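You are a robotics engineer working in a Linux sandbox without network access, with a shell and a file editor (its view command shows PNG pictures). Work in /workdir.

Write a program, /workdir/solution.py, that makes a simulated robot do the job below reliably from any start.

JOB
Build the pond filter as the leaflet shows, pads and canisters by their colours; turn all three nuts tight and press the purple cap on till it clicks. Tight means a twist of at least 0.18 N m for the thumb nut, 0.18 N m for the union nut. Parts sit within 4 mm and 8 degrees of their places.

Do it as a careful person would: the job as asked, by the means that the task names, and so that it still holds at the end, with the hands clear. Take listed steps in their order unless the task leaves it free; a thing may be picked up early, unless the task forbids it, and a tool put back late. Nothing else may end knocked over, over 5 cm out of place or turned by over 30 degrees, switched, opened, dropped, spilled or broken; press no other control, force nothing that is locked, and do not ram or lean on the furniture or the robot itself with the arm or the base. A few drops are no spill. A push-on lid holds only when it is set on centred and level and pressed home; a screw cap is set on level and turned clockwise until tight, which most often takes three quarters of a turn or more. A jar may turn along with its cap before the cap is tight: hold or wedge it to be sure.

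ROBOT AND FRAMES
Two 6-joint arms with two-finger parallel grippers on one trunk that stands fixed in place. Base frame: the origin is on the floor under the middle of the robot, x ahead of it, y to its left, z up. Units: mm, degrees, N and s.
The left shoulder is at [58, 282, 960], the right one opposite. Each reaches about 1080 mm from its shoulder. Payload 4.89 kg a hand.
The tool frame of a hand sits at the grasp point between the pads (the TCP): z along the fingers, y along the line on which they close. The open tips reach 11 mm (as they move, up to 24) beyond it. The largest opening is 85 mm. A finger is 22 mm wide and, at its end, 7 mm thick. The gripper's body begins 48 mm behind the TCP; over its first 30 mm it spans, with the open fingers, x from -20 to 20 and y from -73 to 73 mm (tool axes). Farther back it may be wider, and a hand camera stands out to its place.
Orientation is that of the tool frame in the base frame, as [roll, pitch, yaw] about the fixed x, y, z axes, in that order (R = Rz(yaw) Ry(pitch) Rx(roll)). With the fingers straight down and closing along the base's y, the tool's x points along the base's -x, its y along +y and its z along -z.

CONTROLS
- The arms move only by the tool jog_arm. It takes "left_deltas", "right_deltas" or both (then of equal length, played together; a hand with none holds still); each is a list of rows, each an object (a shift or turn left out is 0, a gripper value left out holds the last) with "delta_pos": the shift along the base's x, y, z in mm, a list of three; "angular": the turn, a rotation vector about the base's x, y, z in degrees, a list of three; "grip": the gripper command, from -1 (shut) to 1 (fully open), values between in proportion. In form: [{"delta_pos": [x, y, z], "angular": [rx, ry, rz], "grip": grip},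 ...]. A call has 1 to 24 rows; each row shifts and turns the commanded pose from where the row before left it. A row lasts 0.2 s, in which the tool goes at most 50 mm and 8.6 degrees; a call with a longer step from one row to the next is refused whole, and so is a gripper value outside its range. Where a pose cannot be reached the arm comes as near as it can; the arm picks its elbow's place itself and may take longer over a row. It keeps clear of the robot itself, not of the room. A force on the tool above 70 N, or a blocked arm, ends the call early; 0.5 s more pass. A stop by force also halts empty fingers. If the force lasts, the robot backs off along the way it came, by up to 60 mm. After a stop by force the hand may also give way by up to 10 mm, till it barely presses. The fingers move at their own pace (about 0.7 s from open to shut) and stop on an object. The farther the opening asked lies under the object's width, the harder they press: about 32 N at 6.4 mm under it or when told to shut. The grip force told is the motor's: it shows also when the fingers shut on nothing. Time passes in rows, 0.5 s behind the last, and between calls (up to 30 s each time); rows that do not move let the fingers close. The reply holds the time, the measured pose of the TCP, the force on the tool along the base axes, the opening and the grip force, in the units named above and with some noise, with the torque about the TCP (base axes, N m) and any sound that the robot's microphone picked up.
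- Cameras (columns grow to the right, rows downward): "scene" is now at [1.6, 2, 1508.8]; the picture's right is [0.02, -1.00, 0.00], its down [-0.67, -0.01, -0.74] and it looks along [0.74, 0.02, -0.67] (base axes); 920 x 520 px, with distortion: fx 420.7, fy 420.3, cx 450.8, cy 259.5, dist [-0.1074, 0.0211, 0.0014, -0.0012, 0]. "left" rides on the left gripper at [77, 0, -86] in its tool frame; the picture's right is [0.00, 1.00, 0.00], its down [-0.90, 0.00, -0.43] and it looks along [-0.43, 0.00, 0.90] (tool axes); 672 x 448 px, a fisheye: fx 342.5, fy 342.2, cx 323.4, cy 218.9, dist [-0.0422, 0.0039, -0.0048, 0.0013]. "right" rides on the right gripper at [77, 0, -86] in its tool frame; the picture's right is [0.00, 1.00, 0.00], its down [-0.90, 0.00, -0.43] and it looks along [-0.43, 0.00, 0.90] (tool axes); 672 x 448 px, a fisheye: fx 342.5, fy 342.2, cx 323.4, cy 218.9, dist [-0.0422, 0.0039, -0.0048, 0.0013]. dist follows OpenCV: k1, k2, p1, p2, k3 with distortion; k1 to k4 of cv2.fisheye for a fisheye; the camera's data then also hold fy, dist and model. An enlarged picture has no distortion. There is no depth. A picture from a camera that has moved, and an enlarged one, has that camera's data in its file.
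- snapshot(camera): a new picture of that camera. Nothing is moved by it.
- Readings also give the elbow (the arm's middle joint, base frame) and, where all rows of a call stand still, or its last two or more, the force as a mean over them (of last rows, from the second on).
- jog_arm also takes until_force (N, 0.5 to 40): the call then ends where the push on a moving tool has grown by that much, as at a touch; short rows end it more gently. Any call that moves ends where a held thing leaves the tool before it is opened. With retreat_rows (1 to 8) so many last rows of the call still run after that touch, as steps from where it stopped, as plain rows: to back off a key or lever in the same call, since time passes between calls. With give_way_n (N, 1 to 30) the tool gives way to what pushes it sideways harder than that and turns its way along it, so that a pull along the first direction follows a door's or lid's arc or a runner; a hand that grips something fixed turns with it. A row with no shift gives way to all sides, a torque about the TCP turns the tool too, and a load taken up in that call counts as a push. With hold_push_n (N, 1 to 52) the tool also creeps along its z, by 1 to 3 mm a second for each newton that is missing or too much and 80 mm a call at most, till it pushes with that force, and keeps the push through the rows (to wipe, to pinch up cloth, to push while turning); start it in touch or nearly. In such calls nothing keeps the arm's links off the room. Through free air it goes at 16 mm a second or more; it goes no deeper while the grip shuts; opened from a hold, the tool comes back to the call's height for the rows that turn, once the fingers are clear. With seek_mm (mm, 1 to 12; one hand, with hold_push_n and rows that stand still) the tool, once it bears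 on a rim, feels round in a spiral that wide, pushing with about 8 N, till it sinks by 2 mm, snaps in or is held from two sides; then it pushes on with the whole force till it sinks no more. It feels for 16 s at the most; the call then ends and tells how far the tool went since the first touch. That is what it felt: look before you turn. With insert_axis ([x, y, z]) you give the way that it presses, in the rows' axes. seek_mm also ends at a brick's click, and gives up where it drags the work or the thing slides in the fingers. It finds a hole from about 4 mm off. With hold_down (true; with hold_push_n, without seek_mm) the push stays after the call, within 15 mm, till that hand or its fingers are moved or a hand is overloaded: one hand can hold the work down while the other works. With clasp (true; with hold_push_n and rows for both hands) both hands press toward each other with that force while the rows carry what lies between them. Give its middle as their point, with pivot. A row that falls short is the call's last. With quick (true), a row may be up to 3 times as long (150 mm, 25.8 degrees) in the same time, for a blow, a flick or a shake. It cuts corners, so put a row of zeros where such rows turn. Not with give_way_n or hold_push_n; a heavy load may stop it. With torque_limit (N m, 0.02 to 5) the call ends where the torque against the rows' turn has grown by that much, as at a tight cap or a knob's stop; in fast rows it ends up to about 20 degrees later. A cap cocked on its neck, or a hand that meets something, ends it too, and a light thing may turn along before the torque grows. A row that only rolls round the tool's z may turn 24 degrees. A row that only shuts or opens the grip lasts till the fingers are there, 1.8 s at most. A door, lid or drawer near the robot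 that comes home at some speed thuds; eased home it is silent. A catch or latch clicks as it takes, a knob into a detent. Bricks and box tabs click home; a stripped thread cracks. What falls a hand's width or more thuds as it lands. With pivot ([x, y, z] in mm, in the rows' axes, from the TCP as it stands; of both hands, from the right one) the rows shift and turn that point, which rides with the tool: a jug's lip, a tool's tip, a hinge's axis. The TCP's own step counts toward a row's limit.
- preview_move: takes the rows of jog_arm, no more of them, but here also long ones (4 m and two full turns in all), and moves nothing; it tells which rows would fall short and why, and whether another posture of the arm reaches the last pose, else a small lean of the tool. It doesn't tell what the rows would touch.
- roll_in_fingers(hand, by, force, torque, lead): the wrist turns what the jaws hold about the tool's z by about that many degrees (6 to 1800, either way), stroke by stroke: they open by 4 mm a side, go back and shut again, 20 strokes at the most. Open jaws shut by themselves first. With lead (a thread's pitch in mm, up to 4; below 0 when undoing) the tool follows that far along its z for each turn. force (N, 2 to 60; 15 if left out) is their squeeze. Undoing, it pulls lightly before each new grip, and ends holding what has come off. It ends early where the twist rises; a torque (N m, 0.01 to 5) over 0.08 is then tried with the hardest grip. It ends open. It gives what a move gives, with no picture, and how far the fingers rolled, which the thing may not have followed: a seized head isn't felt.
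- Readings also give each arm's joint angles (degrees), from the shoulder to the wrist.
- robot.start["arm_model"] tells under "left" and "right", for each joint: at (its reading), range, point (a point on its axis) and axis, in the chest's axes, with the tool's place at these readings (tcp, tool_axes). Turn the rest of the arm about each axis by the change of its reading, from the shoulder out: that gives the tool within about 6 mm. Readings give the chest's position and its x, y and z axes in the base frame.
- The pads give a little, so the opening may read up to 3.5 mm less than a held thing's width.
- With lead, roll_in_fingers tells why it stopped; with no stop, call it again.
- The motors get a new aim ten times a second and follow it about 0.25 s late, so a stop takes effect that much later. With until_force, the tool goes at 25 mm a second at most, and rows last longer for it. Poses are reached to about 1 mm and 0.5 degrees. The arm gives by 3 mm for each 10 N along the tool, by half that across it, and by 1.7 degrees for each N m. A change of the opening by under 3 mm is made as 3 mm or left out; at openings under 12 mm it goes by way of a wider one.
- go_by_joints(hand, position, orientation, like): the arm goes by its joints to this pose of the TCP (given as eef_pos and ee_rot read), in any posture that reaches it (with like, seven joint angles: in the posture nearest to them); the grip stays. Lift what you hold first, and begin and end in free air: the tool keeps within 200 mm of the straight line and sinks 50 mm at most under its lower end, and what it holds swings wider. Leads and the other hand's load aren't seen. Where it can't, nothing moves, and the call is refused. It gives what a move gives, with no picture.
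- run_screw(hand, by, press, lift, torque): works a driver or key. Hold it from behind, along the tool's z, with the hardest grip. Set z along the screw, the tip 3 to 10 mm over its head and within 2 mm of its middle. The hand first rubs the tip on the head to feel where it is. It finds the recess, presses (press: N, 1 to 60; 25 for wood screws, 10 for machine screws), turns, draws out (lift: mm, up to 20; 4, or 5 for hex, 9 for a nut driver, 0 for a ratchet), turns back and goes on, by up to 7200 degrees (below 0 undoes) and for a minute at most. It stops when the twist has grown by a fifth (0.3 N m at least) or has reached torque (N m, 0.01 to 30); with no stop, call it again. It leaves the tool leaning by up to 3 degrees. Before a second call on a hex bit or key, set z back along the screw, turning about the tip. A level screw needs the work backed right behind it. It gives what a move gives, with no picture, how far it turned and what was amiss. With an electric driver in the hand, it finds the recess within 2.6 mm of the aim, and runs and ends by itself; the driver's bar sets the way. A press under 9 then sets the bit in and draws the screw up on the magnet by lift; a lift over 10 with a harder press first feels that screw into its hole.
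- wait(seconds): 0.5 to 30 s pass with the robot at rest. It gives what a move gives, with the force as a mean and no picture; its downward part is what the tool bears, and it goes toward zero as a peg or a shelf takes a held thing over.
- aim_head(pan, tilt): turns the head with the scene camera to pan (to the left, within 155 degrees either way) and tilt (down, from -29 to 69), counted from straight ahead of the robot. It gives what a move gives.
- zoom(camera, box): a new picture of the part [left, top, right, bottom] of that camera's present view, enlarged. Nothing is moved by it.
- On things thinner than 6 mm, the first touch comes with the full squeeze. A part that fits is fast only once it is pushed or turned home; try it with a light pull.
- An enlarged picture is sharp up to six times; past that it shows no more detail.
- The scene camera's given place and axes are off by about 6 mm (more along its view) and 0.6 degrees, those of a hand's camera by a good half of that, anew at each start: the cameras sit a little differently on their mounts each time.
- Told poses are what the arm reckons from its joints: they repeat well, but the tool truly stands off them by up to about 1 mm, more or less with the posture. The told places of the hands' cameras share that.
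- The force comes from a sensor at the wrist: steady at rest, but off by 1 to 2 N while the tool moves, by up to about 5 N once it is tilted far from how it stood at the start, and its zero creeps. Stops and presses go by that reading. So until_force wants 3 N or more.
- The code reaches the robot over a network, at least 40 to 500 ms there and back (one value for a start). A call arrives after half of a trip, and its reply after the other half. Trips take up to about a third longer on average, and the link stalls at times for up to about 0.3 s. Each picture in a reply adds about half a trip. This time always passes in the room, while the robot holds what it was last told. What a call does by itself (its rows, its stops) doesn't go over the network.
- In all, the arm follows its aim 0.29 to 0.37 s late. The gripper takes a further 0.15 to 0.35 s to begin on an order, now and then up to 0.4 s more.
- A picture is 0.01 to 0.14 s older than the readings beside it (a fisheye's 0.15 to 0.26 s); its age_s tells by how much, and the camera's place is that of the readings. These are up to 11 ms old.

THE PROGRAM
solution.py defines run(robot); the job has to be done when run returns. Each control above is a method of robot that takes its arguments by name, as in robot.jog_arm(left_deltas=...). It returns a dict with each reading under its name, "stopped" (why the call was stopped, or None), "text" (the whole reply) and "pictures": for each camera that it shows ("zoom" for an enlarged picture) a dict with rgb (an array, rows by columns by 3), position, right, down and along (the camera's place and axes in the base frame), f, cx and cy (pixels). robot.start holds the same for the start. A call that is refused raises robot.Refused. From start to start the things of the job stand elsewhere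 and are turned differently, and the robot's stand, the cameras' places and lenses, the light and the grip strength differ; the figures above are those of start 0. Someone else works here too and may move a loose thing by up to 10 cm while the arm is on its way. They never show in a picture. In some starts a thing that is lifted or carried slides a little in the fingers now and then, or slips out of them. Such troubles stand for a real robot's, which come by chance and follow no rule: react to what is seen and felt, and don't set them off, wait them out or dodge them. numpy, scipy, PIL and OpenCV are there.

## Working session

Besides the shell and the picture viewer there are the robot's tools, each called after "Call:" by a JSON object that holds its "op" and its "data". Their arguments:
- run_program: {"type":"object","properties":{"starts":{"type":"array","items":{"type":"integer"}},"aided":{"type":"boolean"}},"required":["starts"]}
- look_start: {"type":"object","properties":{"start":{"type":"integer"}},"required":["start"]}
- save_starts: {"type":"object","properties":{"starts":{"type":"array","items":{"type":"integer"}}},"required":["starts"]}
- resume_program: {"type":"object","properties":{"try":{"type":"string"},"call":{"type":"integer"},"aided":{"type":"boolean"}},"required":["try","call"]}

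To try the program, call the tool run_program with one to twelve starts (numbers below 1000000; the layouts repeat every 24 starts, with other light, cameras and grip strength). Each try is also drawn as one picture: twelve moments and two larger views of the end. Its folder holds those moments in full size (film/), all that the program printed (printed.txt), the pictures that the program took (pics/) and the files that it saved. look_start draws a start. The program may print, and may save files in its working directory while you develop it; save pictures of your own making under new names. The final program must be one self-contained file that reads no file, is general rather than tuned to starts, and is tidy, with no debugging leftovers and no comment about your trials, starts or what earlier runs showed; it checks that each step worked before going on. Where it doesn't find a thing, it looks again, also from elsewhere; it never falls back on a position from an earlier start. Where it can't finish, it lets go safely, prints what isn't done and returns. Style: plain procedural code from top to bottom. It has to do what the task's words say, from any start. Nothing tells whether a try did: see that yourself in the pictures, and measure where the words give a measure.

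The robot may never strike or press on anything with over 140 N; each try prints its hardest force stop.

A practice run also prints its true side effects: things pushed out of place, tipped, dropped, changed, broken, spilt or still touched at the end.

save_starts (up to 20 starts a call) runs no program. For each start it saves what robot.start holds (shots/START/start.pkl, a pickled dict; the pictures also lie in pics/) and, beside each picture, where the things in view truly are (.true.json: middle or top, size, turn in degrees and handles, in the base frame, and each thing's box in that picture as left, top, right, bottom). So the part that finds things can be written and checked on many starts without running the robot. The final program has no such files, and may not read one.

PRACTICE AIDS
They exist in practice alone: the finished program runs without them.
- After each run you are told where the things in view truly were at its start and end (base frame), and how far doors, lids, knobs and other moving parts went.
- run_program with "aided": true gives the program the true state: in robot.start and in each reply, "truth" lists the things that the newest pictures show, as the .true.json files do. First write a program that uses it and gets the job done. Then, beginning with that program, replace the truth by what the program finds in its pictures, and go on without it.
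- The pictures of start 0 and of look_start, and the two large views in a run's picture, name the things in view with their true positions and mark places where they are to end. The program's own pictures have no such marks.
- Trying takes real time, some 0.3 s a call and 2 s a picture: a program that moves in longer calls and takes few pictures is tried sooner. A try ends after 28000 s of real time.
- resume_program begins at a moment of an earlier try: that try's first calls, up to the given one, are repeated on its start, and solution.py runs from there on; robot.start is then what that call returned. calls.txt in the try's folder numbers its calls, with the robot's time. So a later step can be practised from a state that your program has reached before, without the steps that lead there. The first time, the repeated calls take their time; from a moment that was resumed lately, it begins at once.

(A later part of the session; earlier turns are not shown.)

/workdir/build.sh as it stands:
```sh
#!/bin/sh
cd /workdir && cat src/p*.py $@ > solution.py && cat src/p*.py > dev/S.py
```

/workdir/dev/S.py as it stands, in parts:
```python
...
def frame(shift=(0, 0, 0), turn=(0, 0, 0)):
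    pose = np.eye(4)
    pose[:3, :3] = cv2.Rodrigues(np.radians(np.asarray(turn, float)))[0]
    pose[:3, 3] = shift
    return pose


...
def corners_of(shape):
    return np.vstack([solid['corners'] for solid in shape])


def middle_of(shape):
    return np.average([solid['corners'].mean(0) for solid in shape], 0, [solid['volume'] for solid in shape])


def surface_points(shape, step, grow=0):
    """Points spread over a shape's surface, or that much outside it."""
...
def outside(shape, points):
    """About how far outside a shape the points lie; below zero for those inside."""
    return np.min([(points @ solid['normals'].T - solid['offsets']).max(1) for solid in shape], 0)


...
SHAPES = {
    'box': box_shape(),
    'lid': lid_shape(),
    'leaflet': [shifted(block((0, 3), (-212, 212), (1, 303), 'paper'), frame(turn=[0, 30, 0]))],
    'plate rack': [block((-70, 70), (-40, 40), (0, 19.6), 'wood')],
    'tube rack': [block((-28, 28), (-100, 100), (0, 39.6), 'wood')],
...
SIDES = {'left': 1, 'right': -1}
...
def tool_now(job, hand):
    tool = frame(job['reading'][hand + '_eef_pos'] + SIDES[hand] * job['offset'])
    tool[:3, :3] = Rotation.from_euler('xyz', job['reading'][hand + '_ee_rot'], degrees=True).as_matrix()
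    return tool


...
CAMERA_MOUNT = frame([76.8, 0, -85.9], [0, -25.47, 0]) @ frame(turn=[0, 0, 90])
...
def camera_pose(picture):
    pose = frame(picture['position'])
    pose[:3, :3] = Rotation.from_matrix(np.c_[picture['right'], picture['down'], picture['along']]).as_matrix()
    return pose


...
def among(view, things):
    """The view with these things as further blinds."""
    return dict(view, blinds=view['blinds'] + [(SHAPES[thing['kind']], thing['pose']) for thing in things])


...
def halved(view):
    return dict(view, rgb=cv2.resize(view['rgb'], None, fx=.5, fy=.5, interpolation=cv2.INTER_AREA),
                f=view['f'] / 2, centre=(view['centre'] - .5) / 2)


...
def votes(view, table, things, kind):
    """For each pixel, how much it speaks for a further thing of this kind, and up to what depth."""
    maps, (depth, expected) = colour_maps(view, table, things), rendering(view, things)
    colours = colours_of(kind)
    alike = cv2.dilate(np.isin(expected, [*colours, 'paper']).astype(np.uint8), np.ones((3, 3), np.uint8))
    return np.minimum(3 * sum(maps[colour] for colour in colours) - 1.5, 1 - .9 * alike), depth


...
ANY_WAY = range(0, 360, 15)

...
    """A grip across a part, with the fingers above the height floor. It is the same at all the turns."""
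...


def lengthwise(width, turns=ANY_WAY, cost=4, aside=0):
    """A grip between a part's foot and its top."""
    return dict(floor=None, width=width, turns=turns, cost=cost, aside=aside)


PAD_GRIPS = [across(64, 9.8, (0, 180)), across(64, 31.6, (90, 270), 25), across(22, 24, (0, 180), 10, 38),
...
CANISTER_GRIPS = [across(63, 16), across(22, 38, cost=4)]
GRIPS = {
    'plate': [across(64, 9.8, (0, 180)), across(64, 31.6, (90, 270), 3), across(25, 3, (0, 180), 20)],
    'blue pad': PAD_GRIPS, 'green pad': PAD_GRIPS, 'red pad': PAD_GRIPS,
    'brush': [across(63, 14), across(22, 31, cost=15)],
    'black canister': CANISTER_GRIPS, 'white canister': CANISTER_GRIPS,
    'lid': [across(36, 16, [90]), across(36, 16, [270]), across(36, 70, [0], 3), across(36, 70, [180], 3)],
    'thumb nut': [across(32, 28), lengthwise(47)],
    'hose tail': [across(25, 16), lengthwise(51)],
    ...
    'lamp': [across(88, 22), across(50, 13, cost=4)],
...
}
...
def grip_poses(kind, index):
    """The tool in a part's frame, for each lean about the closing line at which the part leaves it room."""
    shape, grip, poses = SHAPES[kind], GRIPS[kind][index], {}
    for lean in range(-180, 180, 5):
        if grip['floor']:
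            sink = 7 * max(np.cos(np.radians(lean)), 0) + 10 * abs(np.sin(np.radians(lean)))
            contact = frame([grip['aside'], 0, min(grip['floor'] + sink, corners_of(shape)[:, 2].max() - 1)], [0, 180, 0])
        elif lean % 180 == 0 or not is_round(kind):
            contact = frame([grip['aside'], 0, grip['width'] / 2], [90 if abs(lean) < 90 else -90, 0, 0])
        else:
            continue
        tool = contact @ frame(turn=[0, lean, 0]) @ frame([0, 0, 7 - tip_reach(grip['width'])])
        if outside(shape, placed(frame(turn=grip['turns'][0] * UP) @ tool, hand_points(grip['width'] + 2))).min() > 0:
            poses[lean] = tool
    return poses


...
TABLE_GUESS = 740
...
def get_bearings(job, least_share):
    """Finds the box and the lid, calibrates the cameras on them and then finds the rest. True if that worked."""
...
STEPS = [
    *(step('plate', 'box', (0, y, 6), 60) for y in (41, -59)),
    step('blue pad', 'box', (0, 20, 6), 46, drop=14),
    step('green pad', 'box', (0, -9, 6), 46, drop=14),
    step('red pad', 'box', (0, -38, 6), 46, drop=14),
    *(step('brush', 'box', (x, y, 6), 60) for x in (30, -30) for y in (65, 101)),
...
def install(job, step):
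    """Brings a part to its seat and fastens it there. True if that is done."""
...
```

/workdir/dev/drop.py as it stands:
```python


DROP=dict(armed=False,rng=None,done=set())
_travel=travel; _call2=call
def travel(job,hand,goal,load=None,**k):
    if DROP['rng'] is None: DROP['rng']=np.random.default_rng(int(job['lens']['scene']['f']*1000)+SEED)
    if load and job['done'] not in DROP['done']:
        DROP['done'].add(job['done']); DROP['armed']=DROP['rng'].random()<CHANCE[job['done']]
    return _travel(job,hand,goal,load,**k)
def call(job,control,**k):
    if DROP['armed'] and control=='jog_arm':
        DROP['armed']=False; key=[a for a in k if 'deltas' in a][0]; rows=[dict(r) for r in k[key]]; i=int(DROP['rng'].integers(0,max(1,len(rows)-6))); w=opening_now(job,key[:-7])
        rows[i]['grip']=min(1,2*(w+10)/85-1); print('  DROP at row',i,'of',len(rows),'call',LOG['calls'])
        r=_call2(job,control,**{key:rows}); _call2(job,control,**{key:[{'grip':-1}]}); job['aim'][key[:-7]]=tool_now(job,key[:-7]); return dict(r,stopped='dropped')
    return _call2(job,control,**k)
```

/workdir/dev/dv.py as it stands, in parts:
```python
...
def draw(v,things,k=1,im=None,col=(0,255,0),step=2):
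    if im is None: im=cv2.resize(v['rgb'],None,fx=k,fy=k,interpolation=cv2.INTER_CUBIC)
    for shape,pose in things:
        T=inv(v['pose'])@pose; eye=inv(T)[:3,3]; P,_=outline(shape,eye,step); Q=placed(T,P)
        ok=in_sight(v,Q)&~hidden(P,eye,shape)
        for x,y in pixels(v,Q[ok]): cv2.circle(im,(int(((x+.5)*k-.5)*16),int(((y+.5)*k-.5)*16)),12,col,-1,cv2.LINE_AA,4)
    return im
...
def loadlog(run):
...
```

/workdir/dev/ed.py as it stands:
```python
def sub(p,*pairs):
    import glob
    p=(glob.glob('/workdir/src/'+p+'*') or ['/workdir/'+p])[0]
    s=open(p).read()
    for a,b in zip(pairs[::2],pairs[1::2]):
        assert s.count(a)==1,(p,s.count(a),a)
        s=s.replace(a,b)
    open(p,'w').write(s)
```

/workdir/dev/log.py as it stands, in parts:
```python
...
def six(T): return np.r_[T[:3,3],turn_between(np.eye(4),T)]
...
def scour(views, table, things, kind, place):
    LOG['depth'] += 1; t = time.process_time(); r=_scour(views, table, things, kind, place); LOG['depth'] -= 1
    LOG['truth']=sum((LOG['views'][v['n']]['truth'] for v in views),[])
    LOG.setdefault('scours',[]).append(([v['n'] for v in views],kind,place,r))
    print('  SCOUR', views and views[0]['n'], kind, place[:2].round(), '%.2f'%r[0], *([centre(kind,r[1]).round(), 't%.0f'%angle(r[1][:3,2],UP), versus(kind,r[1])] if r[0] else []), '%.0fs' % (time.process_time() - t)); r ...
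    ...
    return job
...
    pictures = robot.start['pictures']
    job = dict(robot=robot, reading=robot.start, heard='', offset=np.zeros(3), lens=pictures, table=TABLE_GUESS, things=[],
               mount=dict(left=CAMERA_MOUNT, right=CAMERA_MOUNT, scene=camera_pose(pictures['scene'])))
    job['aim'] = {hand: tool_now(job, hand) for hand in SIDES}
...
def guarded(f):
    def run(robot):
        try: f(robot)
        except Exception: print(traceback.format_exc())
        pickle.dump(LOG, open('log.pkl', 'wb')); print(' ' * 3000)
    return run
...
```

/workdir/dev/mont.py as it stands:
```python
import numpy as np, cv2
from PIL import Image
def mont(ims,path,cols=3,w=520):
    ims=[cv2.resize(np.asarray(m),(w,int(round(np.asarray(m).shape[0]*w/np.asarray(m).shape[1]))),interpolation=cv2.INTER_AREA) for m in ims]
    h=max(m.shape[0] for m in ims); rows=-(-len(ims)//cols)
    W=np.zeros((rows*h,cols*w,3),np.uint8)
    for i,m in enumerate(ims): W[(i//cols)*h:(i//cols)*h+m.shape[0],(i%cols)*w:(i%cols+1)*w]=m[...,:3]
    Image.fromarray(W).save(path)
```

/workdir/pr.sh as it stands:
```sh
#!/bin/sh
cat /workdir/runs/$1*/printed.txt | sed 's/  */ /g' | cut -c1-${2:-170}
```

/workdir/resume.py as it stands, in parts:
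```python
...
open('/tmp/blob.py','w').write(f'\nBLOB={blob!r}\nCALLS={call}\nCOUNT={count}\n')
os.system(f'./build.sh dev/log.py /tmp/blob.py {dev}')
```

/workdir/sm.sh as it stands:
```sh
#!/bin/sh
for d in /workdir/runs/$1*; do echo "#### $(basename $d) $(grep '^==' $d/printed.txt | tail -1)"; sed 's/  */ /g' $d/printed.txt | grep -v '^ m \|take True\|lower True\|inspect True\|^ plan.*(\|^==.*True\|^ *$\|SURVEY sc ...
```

```bash
cd /workdir/dev && python - <<'EOF'
from ed import sub
sub('p6',
'''def across(floor, width, turns=ANY_WAY, cost=0):''','''def across(floor, width, turns=ANY_WAY, cost=0, aside=0):''',
'''    return dict(floor=floor, width=width, turns=turns, cost=cost)''','''    return dict(floor=floor, width=width, turns=turns, cost=cost, aside=aside)''',
'''across(25, 24, (0, 180), 10),
             lengthwise(60, (0, 180), 10, 36), lengthwise(60, (0, 180), 10, -36)]''','''across(22, 24, (0, 180), 10, 38),
             lengthwise(60, (0, 180), 10, 36)]''',
'''contact = frame([0, 0, min(''','''contact = frame([grip['aside'], 0, min(''',
"""    'cap': [across(25, 40), lengthwise(44)],""","""    'cap': [across(25, 40), across(6, 40, cost=8), lengthwise(44)],""",
"""    'thumb nut': [across(32, 28), lengthwise(47)],""","""    'thumb nut': [across(32, 28), lengthwise(47)],""")
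sub('dev/log.py',"def guarded(f):","""def all_steps(robot):
    pictures = robot.start['pictures']
    job = dict(robot=robot, reading=robot.start, heard='', offset=np.zeros(3), lens=pictures, table=TABLE_GUESS, things=[],
               mount=dict(left=CAMERA_MOUNT, right=CAMERA_MOUNT, scene=camera_pose(pictures['scene'])))
    job['aim'] = {hand: tool_now(job, hand) for hand in SIDES}
    get_bearings(job,.8)
    for s in STEPS: install(job,s); job['done']=STEPS.index(s)+1
def guarded(f):""")
EOF
cd ..; echo "SEED=0;CHANCE=[.45]*19" > /tmp/ch.py; ./build.sh dev/log.py /tmp/ch.py dev/drop.py; cd dev; OPENBLAS_NUM_THREADS=1 python - <<'EOF'
from dv import *
for k in ('red pad','cap'):
    print(k,[sorted(grip_poses(k,i))[::3] for i in range(1+(k!='cap'),len(GRIPS[k]))])
# free-pose search on calibration views
L=loadlog('023_start7'); th=L['views'][16]['things']; J=pickle.load(open('/workdir/runs/023_start7/job30.pkl','rb'))
V=[dict(v,pose=frame(SIDES[v['camera']]*J['offset'])@v['tool']@J['mount'][v['camera']]) for v in L['views'][4:8]]
for t in th:
    if t['kind'] in('green pad','lid'):
        t0=time.time(); s,p=scour(V,J['table'],[o for o in th if o is not t],t['kind'],t['pose'][:3,3]); print(t['kind'],s,six(inv(t['pose'])@p) if s else None,time.time()-t0)
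EOF
```

```text
red pad [[-180, 75, 90, 175], [-180, -165, -150, -135, -120, -105, -90, -75, -60, -45, -30, -15, 0, 15, 30, 160, 175]]
cap [[-180, -165, -150, -135, -120, -105, -90, -75, -60, -45, 45, 60, 75, 90, 105, 120, 135, 150, 165], [-180]]
lid 0 None 0.6289417743682861
green pad 0 None 0.6064014434814453
```

```bash
cd /workdir/dev; OPENBLAS_NUM_THREADS=1 python - <<'EOF'
from dv import *
L=loadlog('023_start7'); th=L['views'][16]['things']; J=pickle.load(open('/workdir/runs/023_start7/job30.pkl','rb'))
V=[dict(v,pose=frame(SIDES[v['camera']]*J['offset'])@v['tool']@J['mount'][v['camera']]) for v in L['views'][4:8]]
t=[t for t in th if t['kind']=='green pad'][0]; O=[o for o in th if o is not t]; ims=[]
for v in V:
    h=halved(v); vo,d=votes(h,J['table'],O,'green pad'); ims+=[h['rgb'],np.uint8(np.dstack([np.clip((vo+1.5)*100,0,255)]*3)),np.uint8(np.dstack([np.clip(d/2,0,255)]*3))]
mont(ims,'/workdir/pics/a.png',6,240)
EOF
```

```text
(no output)
```

View /workdir/pics/a.png

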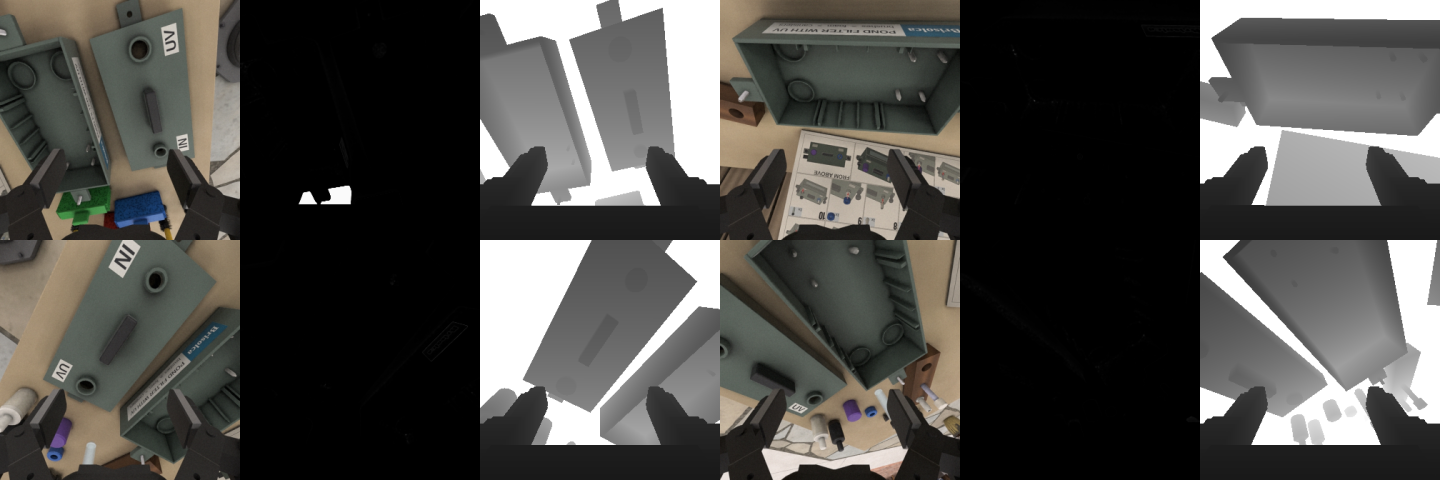

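```bash
cd /workdir/dev && python - <<'EOF'
from ed import sub
sub('p5',
'''    body, shell, middle = surface_points(shape, 2), surface_points(shape, 3, grow=9), middle_of(shape)
    body, shell = (random.choice(points, 150) - middle for points in (body, shell[outside(shape, shell) > 6]))
''','''    cloud = random.uniform(corners_of(shape).min(0) - 11, corners_of(shape).max(0) + 11, (20000, 3))
    gaps, middle = outside(shape, cloud), middle_of(shape)
    body, shell = cloud[gaps < 0][:150] - middle, cloud[abs(gaps - 8) < 3][:150] - middle
''')
sub('p6','''across(22, 24, (0, 180), 10, 38),
             lengthwise(60, (0, 180), 10, 36)]''','''
             *(across(floor, 24, (0, 180), 10, aside) for floor in (6, 38) for aside in (-36, 36)),
             *(lengthwise(60, (0, 180), 10, aside) for aside in (-36, 36))]''','(90, 270), 25), \n','(90, 270), 25),\n')
EOF
cd ..; ./build.sh dev/log.py /tmp/ch.py dev/drop.py; cd dev; OPENBLAS_NUM_THREADS=1 python - <<'EOF'
from dv import *
L=loadlog('023_start7'); th=L['views'][16]['things']; J=pickle.load(open('/workdir/runs/023_start7/job30.pkl','rb'))
V=[dict(v,pose=frame(SIDES[v['camera']]*J['offset'])@v['tool']@J['mount'][v['camera']]) for v in L['views'][4:12]]
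for t in th:
    if t['kind'] in('green pad','lid','cap','sleeve','white canister','black canister','union nut'):
        t0=time.time(); s,p=scour(V,J['table'],[o for o in th if o is not t],t['kind'],t['pose'][:3,3]); print(t['kind'],'%.2f'%s,*([p[:3,3]-t['pose'][:3,3],p[:3,2]] if s else []),'%.0fs'%(time.time()-t0))
EOF
```

```text
lid 0.00 3s
green pad 0.63 [10.79  6.73 59.28] [-0.73 -0.09 -0.67] 5s
cap 0.92 [-0.45 -1.03 -0.66] [ 0.01 -0.    1.  ] 4s
union nut 0.00 1s
sleeve 0.44 [-1.65 -8.36  5.85] [0.12 0.82 0.56] 4s
white canister 0.39 [ 4.58 23.93 28.61] [-0.2  -0.95 -0.26] 5s
black canister 0.00 2s
```

Call:
{"op": "run_program", "data": {"starts": [9,10,11,13], "aided": true}}

```text
start 9: the program ran to its end; ended at 1407 s after 602 calls; force stops 0; side effects: none; picture: runs/024_start9/film.png
truly, at the start (base frame, mm): filter brush middle [746.0, 297.0, 781.0], turned -89.0 degrees; filter brush middle [841.0, 623.0, 781.0], turned 178.0 degrees; filter brush middle [682.0, 394.0, 781.0], turned 82.0 degrees; filter brush middle [949.0, 415.0, 781.0], turned 142.0 degrees; slotted plate middle [832.0, 525.0, 787.0], turned -98.0 degrees; slotted plate middle [826.0, 478.0, 787.0], turned -98.0 degrees; coarse foam pad middle [824.0, 366.0, 781.0], turned -90.0 degrees; medium foam pad middle [878.0, 306.0, 781.0], turned -86.0 degrees; fine foam pad middle [802.0, 424.0, 781.0], turned -93.0 degrees; zeolite canister middle [713.0, -140.0, 781.0], turned -46.0 degrees; carbon canister middle [759.0, -281.0, 781.0], turned 9.0 degrees; filter lid middle [696.0, 84.0, 769.0], turned 90.0 degrees; quartz sleeve middle [863.0, -214.0, 792.0], turned -152.0 degrees; ultraviolet lamp middle [954.0, -177.0, 796.0], turned -103.0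 degrees; hose tail middle [939.0, -243.0, 794.0], turned -103.0 degrees; thumb nut middle [800.0, -137.0, 753.0], turned -63.0 degrees
truly, at the end (base frame, mm): filter brush middle [746.0, 297.0, 781.0], turned -89.0 degrees; filter brush middle [841.0, 623.0, 781.0], turned 178.0 degrees; filter brush middle [682.0, 394.0, 781.0], turned 82.0 degrees; filter brush middle [950.0, 401.0, 781.0], turned 130.0 degrees; slotted plate middle [933.0, 256.0, 789.0], turned -125.0 degrees; slotted plate middle [890.0, 140.0, 787.0], turned -90.0 degrees; coarse foam pad middle [824.0, 366.0, 781.0], turned -90.0 degrees; medium foam pad middle [877.0, 313.0, 781.0], turned -82.0 degrees; fine foam pad middle [802.0, 424.0, 781.0], turned -93.0 degrees; zeolite canister middle [713.0, -140.0, 781.0], turned -46.0 degrees; carbon canister middle [759.0, -281.0, 781.0], turned 9.0 degrees; filter lid middle [696.0, 84.0, 769.0], turned 90.0 degrees; quartz sleeve middle [863.0, -214.0, 792.0], turned -152.0 degrees; ultraviolet lamp middle [954.0, -177.0, 796.0], turned -103.0 degrees; hose tail middle [939.0, -243.0, 794.0], turned -103.0 degrees; thumb nut middle [800.0, -137.0, 753.0], turned -63.0 degrees

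start 10: the program ran to its end; ended at 601 s after 238 calls; force stops 0; side effects: none; picture: runs/024_start10/film.png
truly, at the start (base frame, mm): filter brush middle [993.0, 298.0, 781.0], turned -6.0 degrees; filter brush middle [792.0, 687.0, 781.0], turned -178.0 degrees; filter brush middle [693.0, 541.0, 781.0], turned 42.0 degrees; filter brush middle [981.0, 391.0, 781.0], turned 155.0 degrees; slotted plate middle [855.0, 600.0, 787.0], turned -74.0 degrees; slotted plate middle [868.0, 553.0, 787.0], turned -74.0 degrees; coarse foam pad middle [829.0, 409.0, 781.0], turned -84.0 degrees; medium foam pad middle [802.0, 349.0, 781.0], turned -90.0 degrees; fine foam pad middle [799.0, 482.0, 781.0], turned -83.0 degrees; zeolite canister middle [690.0, -52.0, 781.0], turned 138.0 degrees; carbon canister middle [784.0, -159.0, 781.0], turned -63.0 degrees; filter lid middle [701.0, 153.0, 769.0], turned -89.0 degrees; quartz sleeve middle [716.0, -211.0, 792.0], turned -143.0 degrees; ultraviolet lamp middle [881.0, -142.0, 796.0], turned -99.0 degrees; hose tail middle [871.0, -209.0, 794.0], turned -99.0 degrees; thumb nut middle [778.0, -63.0, 753.0], turned 157.0 degrees
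truly, at the end (base frame, mm): filter brush middle [993.0, 298.0, 781.0], turned -6.0 degrees; filter brush middle [792.0, 687.0, 781.0], turned -178.0 degrees; filter brush middle [693.0, 541.0, 781.0], turned 42.0 degrees; filter brush middle [981.0, 391.0, 781.0], turned 155.0 degrees; slotted plate middle [1210.0, 528.0, 744.0], turned -23.0 degrees; slotted plate middle [890.0, 191.0, 787.0], turned -90.0 degrees; coarse foam pad middle [829.0, 409.0, 781.0], turned -84.0 degrees; medium foam pad middle [802.0, 349.0, 781.0], turned -90.0 degrees; fine foam pad middle [799.0, 482.0, 781.0], turned -83.0 degrees; zeolite canister middle [690.0, -52.0, 781.0], turned 138.0 degrees; carbon canister middle [784.0, -159.0, 781.0], turned -63.0 degrees; filter lid middle [701.0, 153.0, 769.0], turned -89.0 degrees; quartz sleeve middle [716.0, -211.0, 792.0], turned -143.0 degrees; ultraviolet lamp middle [881.0, -142.0, 796.0], turned -99.0 degrees; hose tail middle [871.0, -209.0, 794.0], turned -99.0 degrees; thumb nut middle [778.0, -63.0, 753.0], turned 157.0 degrees

start 11: the program ran to its end; ended at 1076 s after 463 calls; force stops 0; side effects: none; picture: runs/024_start11/film.png
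truly, at the start (base frame, mm): filter brush middle [814.0, 519.0, 781.0], turned -44.0 degrees; filter brush middle [822.0, 432.0, 781.0], turned -119.0 degrees; filter brush middle [696.0, 501.0, 781.0], turned -63.0 degrees; filter brush middle [669.0, 441.0, 781.0], turned -77.0 degrees; slotted plate middle [942.0, 525.0, 787.0], turned -91.0 degrees; slotted plate middle [941.0, 477.0, 787.0], turned -91.0 degrees; coarse foam pad middle [854.0, 366.0, 781.0], turned -80.0 degrees; medium foam pad middle [935.0, 293.0, 781.0], turned 99.0 degrees; fine foam pad middle [705.0, 333.0, 781.0], turned -121.0 degrees; zeolite canister middle [756.0, -96.0, 781.0], turned -160.0 degrees; carbon canister middle [653.0, -152.0, 781.0], turned 163.0 degrees; filter lid middle [700.0, 114.0, 769.0], turned -93.0 degrees; quartz sleeve middle [967.0, -95.0, 792.0], turned 173.0 degrees; ultraviolet lamp middle [865.0, -187.0, 796.0], turned -85.0 degrees; hose tail middle [871.0, -255.0, 794.0], turned -85.0 degrees; thumb nut middle [675.0, -338.0, 753.0], turned -3.0 degrees
truly, at the end (base frame, mm): filter brush middle [814.0, 519.0, 781.0], turned -44.0 degrees; filter brush middle [822.0, 432.0, 781.0], turned -119.0 degrees; filter brush middle [696.0, 501.0, 781.0], turned -63.0 degrees; filter brush middle [669.0, 441.0, 781.0], turned -77.0 degrees; slotted plate middle [942.0, 525.0, 787.0], turned -91.0 degrees; slotted plate middle [891.0, 158.0, 781.0], turned 12.0 degrees; coarse foam pad middle [854.0, 366.0, 781.0], turned -80.0 degrees; medium foam pad middle [979.0, 305.0, 781.0], turned 99.0 degrees; fine foam pad middle [705.0, 333.0, 781.0], turned -121.0 degrees; zeolite canister middle [756.0, -96.0, 781.0], turned -160.0 degrees; carbon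 canister middle [653.0, -152.0, 781.0], turned 163.0 degrees; filter lid middle [700.0, 114.0, 769.0], turned -93.0 degrees; quartz sleeve middle [967.0, -95.0, 792.0], turned 173.0 degrees; ultraviolet lamp middle [865.0, -187.0, 796.0], turned -85.0 degrees; hose tail middle [871.0, -255.0, 794.0], turned -85.0 degrees; thumb nut middle [675.0, -338.0, 753.0], turned -3.0 degrees

start 13: the program ran to its end; ended at 1292 s after 515 calls; force stops 0; side effects: none; picture: runs/024_start13/film.png
truly, at the start (base frame, mm): filter brush middle [879.0, 376.0, 781.0], turned 50.0 degrees; filter brush middle [763.0, 437.0, 781.0], turned 14.0 degrees; filter brush middle [733.0, 556.0, 781.0], turned 177.0 degrees; filter brush middle [880.0, 663.0, 781.0], turned -63.0 degrees; slotted plate middle [915.0, 556.0, 787.0], turned -87.0 degrees; slotted plate middle [917.0, 508.0, 787.0], turned -87.0 degrees; coarse foam pad middle [767.0, 367.0, 781.0], turned 93.0 degrees; medium foam pad middle [846.0, 312.0, 781.0], turned 82.0 degrees; fine foam pad middle [926.0, 456.0, 781.0], turned -97.0 degrees; zeolite canister middle [779.0, -223.0, 781.0], turned 131.0 degrees; carbon canister middle [656.0, -137.0, 781.0], turned 93.0 degrees; filter lid middle [727.0, 99.0, 769.0], turned -83.0 degrees; quartz sleeve middle [967.0, -202.0, 792.0], turned 99.0 degrees; ultraviolet lamp middle [887.0, -180.0, 796.0], turned -93.0 degrees; hose tail middle [883.0, -248.0, 794.0], turned -93.0 degrees; thumb nut middle [648.0, -372.0, 753.0], turned -176.0 degrees
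truly, at the end (base frame, mm): filter brush middle [879.0, 376.0, 781.0], turned 50.0 degrees; filter brush middle [763.0, 437.0, 781.0], turned 14.0 degrees; filter brush middle [733.0, 556.0, 781.0], turned 177.0 degrees; filter brush middle [880.0, 663.0, 781.0], turned -63.0 degrees; slotted plate middle [915.0, 556.0, 787.0], turned -87.0 degrees; slotted plate middle [890.0, 141.0, 787.0], turned -90.0 degrees; coarse foam pad middle [767.0, 367.0, 781.0], turned 93.0 degrees; medium foam pad middle [846.0, 312.0, 781.0], turned 82.0 degrees; fine foam pad middle [926.0, 456.0, 781.0], turned -97.0 degrees; zeolite canister middle [779.0, -223.0, 781.0], turned 131.0 degrees; carbon canister middle [656.0, -137.0, 781.0], turned 93.0 degrees; filter lid middle [727.0, 99.0, 769.0], turned -83.0 degrees; quartz sleeve middle [967.0, -202.0, 792.0], turned 99.0 degrees; ultraviolet lamp middle [887.0, -180.0, 796.0], turned -93.0 degrees; hose tail middle [883.0, -248.0, 794.0], turned -93.0 degrees; thumb nut middle [648.0, -372.0, 753.0], turned -176.0 degrees
```

```bash
cd /workdir; ./sm.sh 024 125 11; ./pr.sh 024_start13 110 | grep "^ m" | head -8
```

```text
#### 024_start10 == plate (0, -59, 6) False  call 237  t=591
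calibrated 0.900 [889.9 149.6 739.7 0. -0. -0.1] [-0.2 0.4 2. 0. -0.1 -0.2] [ 0.1 0.7 -0.6 -0.1 -0. 0.1]
 SURVEY scene 12 20 missing [] 5s lying ['thumb nut', 'thumb nut']
 DROP at row 4 of 20 call 54
 put False 0.0 call 56
 SCOUR 23 plate [ 620. -560.] 0.41 [ 807. -695. 765.] t114 TRUE[ 83.1 885.6 21.7] y-90 t0 4s
 SCOUR 27 plate [ 780. -560.] 0.35 [ 919. -688. 765.] t116 TRUE[-29.4 878.9 22. ] y-90 t0 4s
 SCOUR 31 plate [ 940. -560.] 0.34 [1038. -693. 763.] t116 TRUE[-147.7 884.1 23.8] y-90 t0 3s
 SCOUR 35 plate [ 620. -400.] 0.22 [ 619. -550. 746.] t91 TRUE[270.8 741.3 40.6] y-90 t0 4s
 SCOUR 39 plate [620. 400.] 0.12 [450. 431. 772.] t152 TRUE[ 440.1 -239.8 14.6] y-90 t0 3s
 SCOUR 43 plate [ 620. -240.] 0.23 [ 510. -387. 745.] t91 TRUE[379.5 577.7 41.6] y-90 t0 3s
 SCOUR 47 plate [900. 80.] 0.48 [1047. 108. 762.] t118 TRUE[-157.4 82.7 25.2] y-90 t0 4s
#### 024_start11 == plate (0, 41, 6) False  call 462  t=1067
calibrated 0.899 [890.2 99.7 740. 0. -0. -0. ] [ 7.8 0.6 -5.8 -0.1 -0. -0.2] [ 1.5 1.1 2.1 -0.3 -0.2 0.2]
 SURVEY scene 12 19 missing ['sleeve'] 6s lying ['thumb nut', 'thumb nut']
 SCOUR 16 sleeve [ 620. -560.] 0.14 [ 549. -637. 753.] t104 TRUE[417.7 541.5 39. ] y173 t0 4s
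 SCOUR 20 sleeve [ 780. -560.] 0.13 [ 732. -652. 751.] t88 TRUE[235.1 556.5 41.1] y173 t0 4s
 SCOUR 24 sleeve [ 940. -560.] 0.21 [ 913. -657. 751.] t91 TRUE[ 54.2 561.7 40.6] y173 t0 4s
 SCOUR 28 sleeve [980. -80.] 0.88 [967. -94. 792.] t0 TRUE[ 0.1 -0.6 -0.1] y173 t0 3s
 DROP at row 8 of 16 call 72
 put False 0.0 call 74
 SCOUR 36 plate [ 620. -560.] 0.13 [ 564. -673. 747.] t89 TRUE[326.7 831. 34.1] y12 t91 3s
 SCOUR 40 plate [ 780. -560.] 0.14 [ 772. -682. 745.] t90 TRUE[118.5 839.7 35.7] y12 t91 4s
 SCOUR 44 plate [ 940. -560.] 0.21 [1102. -747. 742.] t90 TRUE[-211.4 904.9 39.3] y12 t91 4s
#### 024_start13 == plate (0, -59, 6) False  call 514  t=1283
calibrated 0.892 [890.3 99.5 740. -0. -0. -0. ] [ 1.8 -1.3 3.5 0.1 0.2 -0. ] [ 1.1 -2.5 3.4 0.1 0.4 -0.2]
 SURVEY scene 12 20 missing [] 5s lying ['thumb nut', 'thumb nut']
 DROP at row 0 of 16 call 37
 put False 0.0 call 39
 SCOUR 19 plate [ 620. -560.] 0.17 [ 701. -700. 744.] t84 TRUE[ 216.5 1206.2 42.6] y-87 t9 4s
 SCOUR 23 plate [ 780. -560.] 0.15 [ 824. -708. 743.] t94 TRUE[ 92.8 1213.9 44.3] y-87 t9 4s
 SCOUR 27 plate [ 940. -560.] 0.21 [1090. -727. 751.] t85 TRUE[-172.8 1232.5 36.4] y-87 t9 3s
 SCOUR 31 plate [940. 520.] 0.76 [917. 505. 786.] t9 TRUE[-0.1 0.7 0.7] y-87 t9 4s
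 SCOUR 38 plate [ 620. -560.] 0.11 [ 695. -692. 745.] t90 TRUE[ 221.7 1197.6 41.8] y-87 t9 4s
 SCOUR 42 plate [ 780. -560.] 0.14 [ 754. -678. 745.] t90 TRUE[ 163.2 1184.3 42. ] y-87 t9 4s
 SCOUR 46 plate [ 940. -560.] 0.15 [ 961. -766. 742.] t89 TRUE[ -43.5 1271.7 45.3] y-87 t9 3s
#### 024_start9 == plate (0, -59, 6) False  call 600  t=1396
calibrated 0.899 [889.9 100. 739.8 0. -0. -0. ] [ 3.8 -1.7 1.9 -0.3 0.4 0.2] [ 1.1 0.2 0.4 -0. -0.2 0.2]
 SURVEY scene 12 20 missing [] 5s lying ['thumb nut', 'thumb nut']
 DROP at row 7 of 19 call 53
 put False 0.0 call 55
 SCOUR 23 plate [ 620. -560.] 0.12 [ 626. -713. 743.] t89 TRUE[263.8 853.3 43.6] y-90 t1 4s
 SCOUR 27 plate [ 780. -560.] 0.18 [ 923. -730. 746.] t92 TRUE[-33.1 870.3 41.2] y-90 t1 4s
 SCOUR 31 plate [ 940. -560.] 0.12 [ 950. -760. 746.] t88 TRUE[-59.7 899.5 41.3] y-90 t1 3s
 SCOUR 35 plate [ 620. -320.] 0.11 [ 494. -434. 744.] t86 TRUE[395.5 574.5 42.8] y-90 t1 3s
 SCOUR 39 plate [780. 720.] 0.25 [759. 856. 743.] t84 TRUE[ 174.3 -599.6 45.6] y-125 t90 4s
 SCOUR 43 plate [940. 280.] 0.76 [932. 256. 789.] t90 TRUE[ 0.9 -0.3 0.1] y-125 t90 4s
 plan plate [899. 280. 789.] None 0.1s
 m 4 box [ 7. 9.1 -0. -0. -0. -0.5] 0.84 
 m 4 lid [ 5.7 8.1 -0. -0. -0. -0.5] 0.85 TRUE[-0.6 0.4 0. ] y-83 t0
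 m 16 plate [ 2.6 1.4 0. 3.2 -0.2 0.3] 0.74 TRUE[-0.1 -0.2 -0. ] y-87 t3
 m 16 plate [ 2.6 1.4 0. 3.2 -0.2 0.3] 0.73 TRUE[-0.1 -0.2 -0. ] y-87 t3
 m 35 plate [ 1.5 0.2 0. 0.5 0.3 -3.3] 0.48 TRUE[ 0.8 1.2 -0. ] y-87 t3
 m 35 plate [ 1.5 0.2 0. 0.5 0.3 -3.3] 0.48 TRUE[ 0.8 1.2 -0. ] y-87 t3
 m 146 plate [-0.1 0.4 0. 0.2 0.1 -0.2] 0.94 TRUE[-0.1 0.4 0.6] y-87 t9
 m 146 plate [-0.3 -2.8 0. -1.2 0.3 2. ] 0.42 TRUE[0.3 5.2 0.7] y-87 t9
```

```bash
cd /workdir; for s in 9 11 13; do ./pr.sh 024_start$s 115 | grep -v "SCOUR.*\] 0\.[0-3]\|^ m\|^ *$" | sed -n '6,22p'; echo; done; cd dev; cat > sc.py <<'EOF'
from dv import *
ims=[]
for a in sys.argv[1:]:
    run,n=a.split(':'); L=loadlog(run); ns,kind,place,(s,p)=[x for x in L['scours'] if x[0][0]==int(n)][0]
    for n in ns:
        v=L['views'][n]; im=draw(among(v,v['things']),[(SHAPES[kind],p)] if s else [],1,col=(255,0,255)); cv2.putText(im,str(n),(5,25),0,.9,(255,255,0),2); ims.append(im)
mont(ims,'/workdir/pics/a.png',4,380)
EOF
python sc.py 024_start9:43 024_start11:28 024_start13:31
```

```text
 plan plate [830. 525. 746.] ('3.8', ('left', 0, -5), True, [890.0, 141.0, 746.0]) 0.3s
 plan plate [823. 477. 746.] ('3.8', ('left', 0, -5), True, [890.0, 141.0, 746.0]) 0.2s
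 take True plate ('left', 0, -5) 9.9 39.9 call 37
 lower True [0.1 0.5 0.1] [0.6, 0.2, 4.6] False 9.9 call 43
 inspect True plate [-0.2 0.3 0.2] 0.4 TRUE[ 0.1 -0. 0.2] y-90 t0
== plate (0, 41, 6) True call 46 t=110
 plan plate [830. 525. 746.] ('4.1', ('left', 0, -10), True, [890.0, 41.0, 746.0]) 0.2s
 take True plate ('left', 0, -10) 9.9 39.4 call 53
 DROP at row 7 of 19 call 53
 put False 0.0 call 55
 SCOUR 43 plate [940. 280.] 0.76 [932. 256. 789.] t90 TRUE[ 0.9 -0.3 0.1] y-125 t90 4s
 plan plate [899. 280. 789.] None 0.1s
 SCOUR 69 plate [940. 280.] 0.76 [932. 256. 789.] t90 TRUE[ 1.3 -0.4 -0.2] y-125 t90 4s
 plan plate [898. 280. 789.] None 0.1s
 ASIDE ('brush', ('left', 0, -5), [950.0, 400.0, 740.0])
 take True brush ('left', 0, -5) 14.1 39.6 call 175
 lower True [ 0.2 -0.5 0.2] [-1.0, 0.2, 5.0] False 14.1 call 181

== bearings True call 64
 plan plate [940. 524. 746.] ('3.8', ('left', 0, -5), True, [890.0, 141.0, 746.0]) 0.3s
 plan plate [938. 476. 746.] ('3.8', ('left', 0, -5), True, [890.0, 141.0, 746.0]) 0.2s
 take True plate ('left', 0, -5) 10.1 40.6 call 72
 DROP at row 8 of 16 call 72
 put False 0.0 call 74
 SCOUR 48 plate [940. 160.] 0.72 [891. 158. 782.] t93 TRUE[-0.1 0.3 -0.5] y12 t91 4s
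 plan plate [885. 198. 784.] None 0.2s
 SCOUR 66 plate [940. 160.] 0.69 [891. 158. 782.] t93 TRUE[-0.2 0.2 -0.6] y12 t91 4s
 plan plate [885. 198. 783.] None 0.2s
 ASIDE ('green pad', ('left', 0, -15), [980.0, 305.0, 740.0])
 take True green pad ('left', 0, -15) 6.2 33.0 call 157
 lower True [ 0.4 -0.2 -0.6] [-0.1, -0.4, 3.2] False 6.2 call 163
 plan plate [885. 198. 783.] None 0.2s
 SCOUR 87 plate [940. 160.] 0.69 [891. 158. 782.] t92 TRUE[-0.4 0.3 -0.5] y12 t91 4s
 plan plate [885. 198. 783.] None 0.2s
 ASIDE ('green pad', ('left', 0, -15), [980.0, 305.0, 740.0])

 plan plate [913. 555. 746.] ('3.8', ('left', 0, -5), True, [890.0, 140.0, 746.0]) 0.2s
 plan plate [914. 507. 746.] ('3.8', ('left', 0, -5), True, [890.0, 140.0, 746.0]) 0.1s
 take True plate ('left', 0, -5) 10.0 23.8 call 37
 DROP at row 0 of 16 call 37
 put False 0.0 call 39
 SCOUR 31 plate [940. 520.] 0.76 [917. 505. 786.] t9 TRUE[-0.1 0.7 0.7] y-87 t9 4s
 plan plate [913. 555. 746.] ('3.8', ('left', 0, -5), True, [890.0, 140.0, 746.0]) 0.2s
 plan plate [917. 512. 746.] ('10.4', ('left', 1, 5), True, [890.0, 140.0, 746.0]) 0.2s
 SCOUR 50 plate [940. 560.] 0.45 [1123. 376. 770.] t156 TRUE[-206.1 130.5 16.6] y-87 t9 4s
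 SCOUR 82 plate [900. 400.] 0.47 [914. 567. 787.] t28 TRUE[ 0.9 -10.5 0.1] y-87 t3 3s
 SCOUR 130 plate [1060. -200.] 0.45 [1142. -29. 743.] t87 TRUE[-224.5 535.3 44.2] y-87 t9 4s
 take False plate ('left', 0, -5) 84.8 0.0 call 308
 plan plate [917. 512. 746.] ('10.4', ('left', 1, 5), True, [890.0, 140.0, 746.0]) 0.2s
 take True plate ('left', 1, 5) 31.9 24.0 call 317
 lower True [-0.1 -0.6 -0.1] [-1.3, -1.2, 3.2] False 31.9 call 323
 inspect True plate [-0. -0.2 0.3] 0.1 TRUE[-0.3 0.5 0. ] y-90 t1
== plate (0, 41, 6) True call 326 t=815
```

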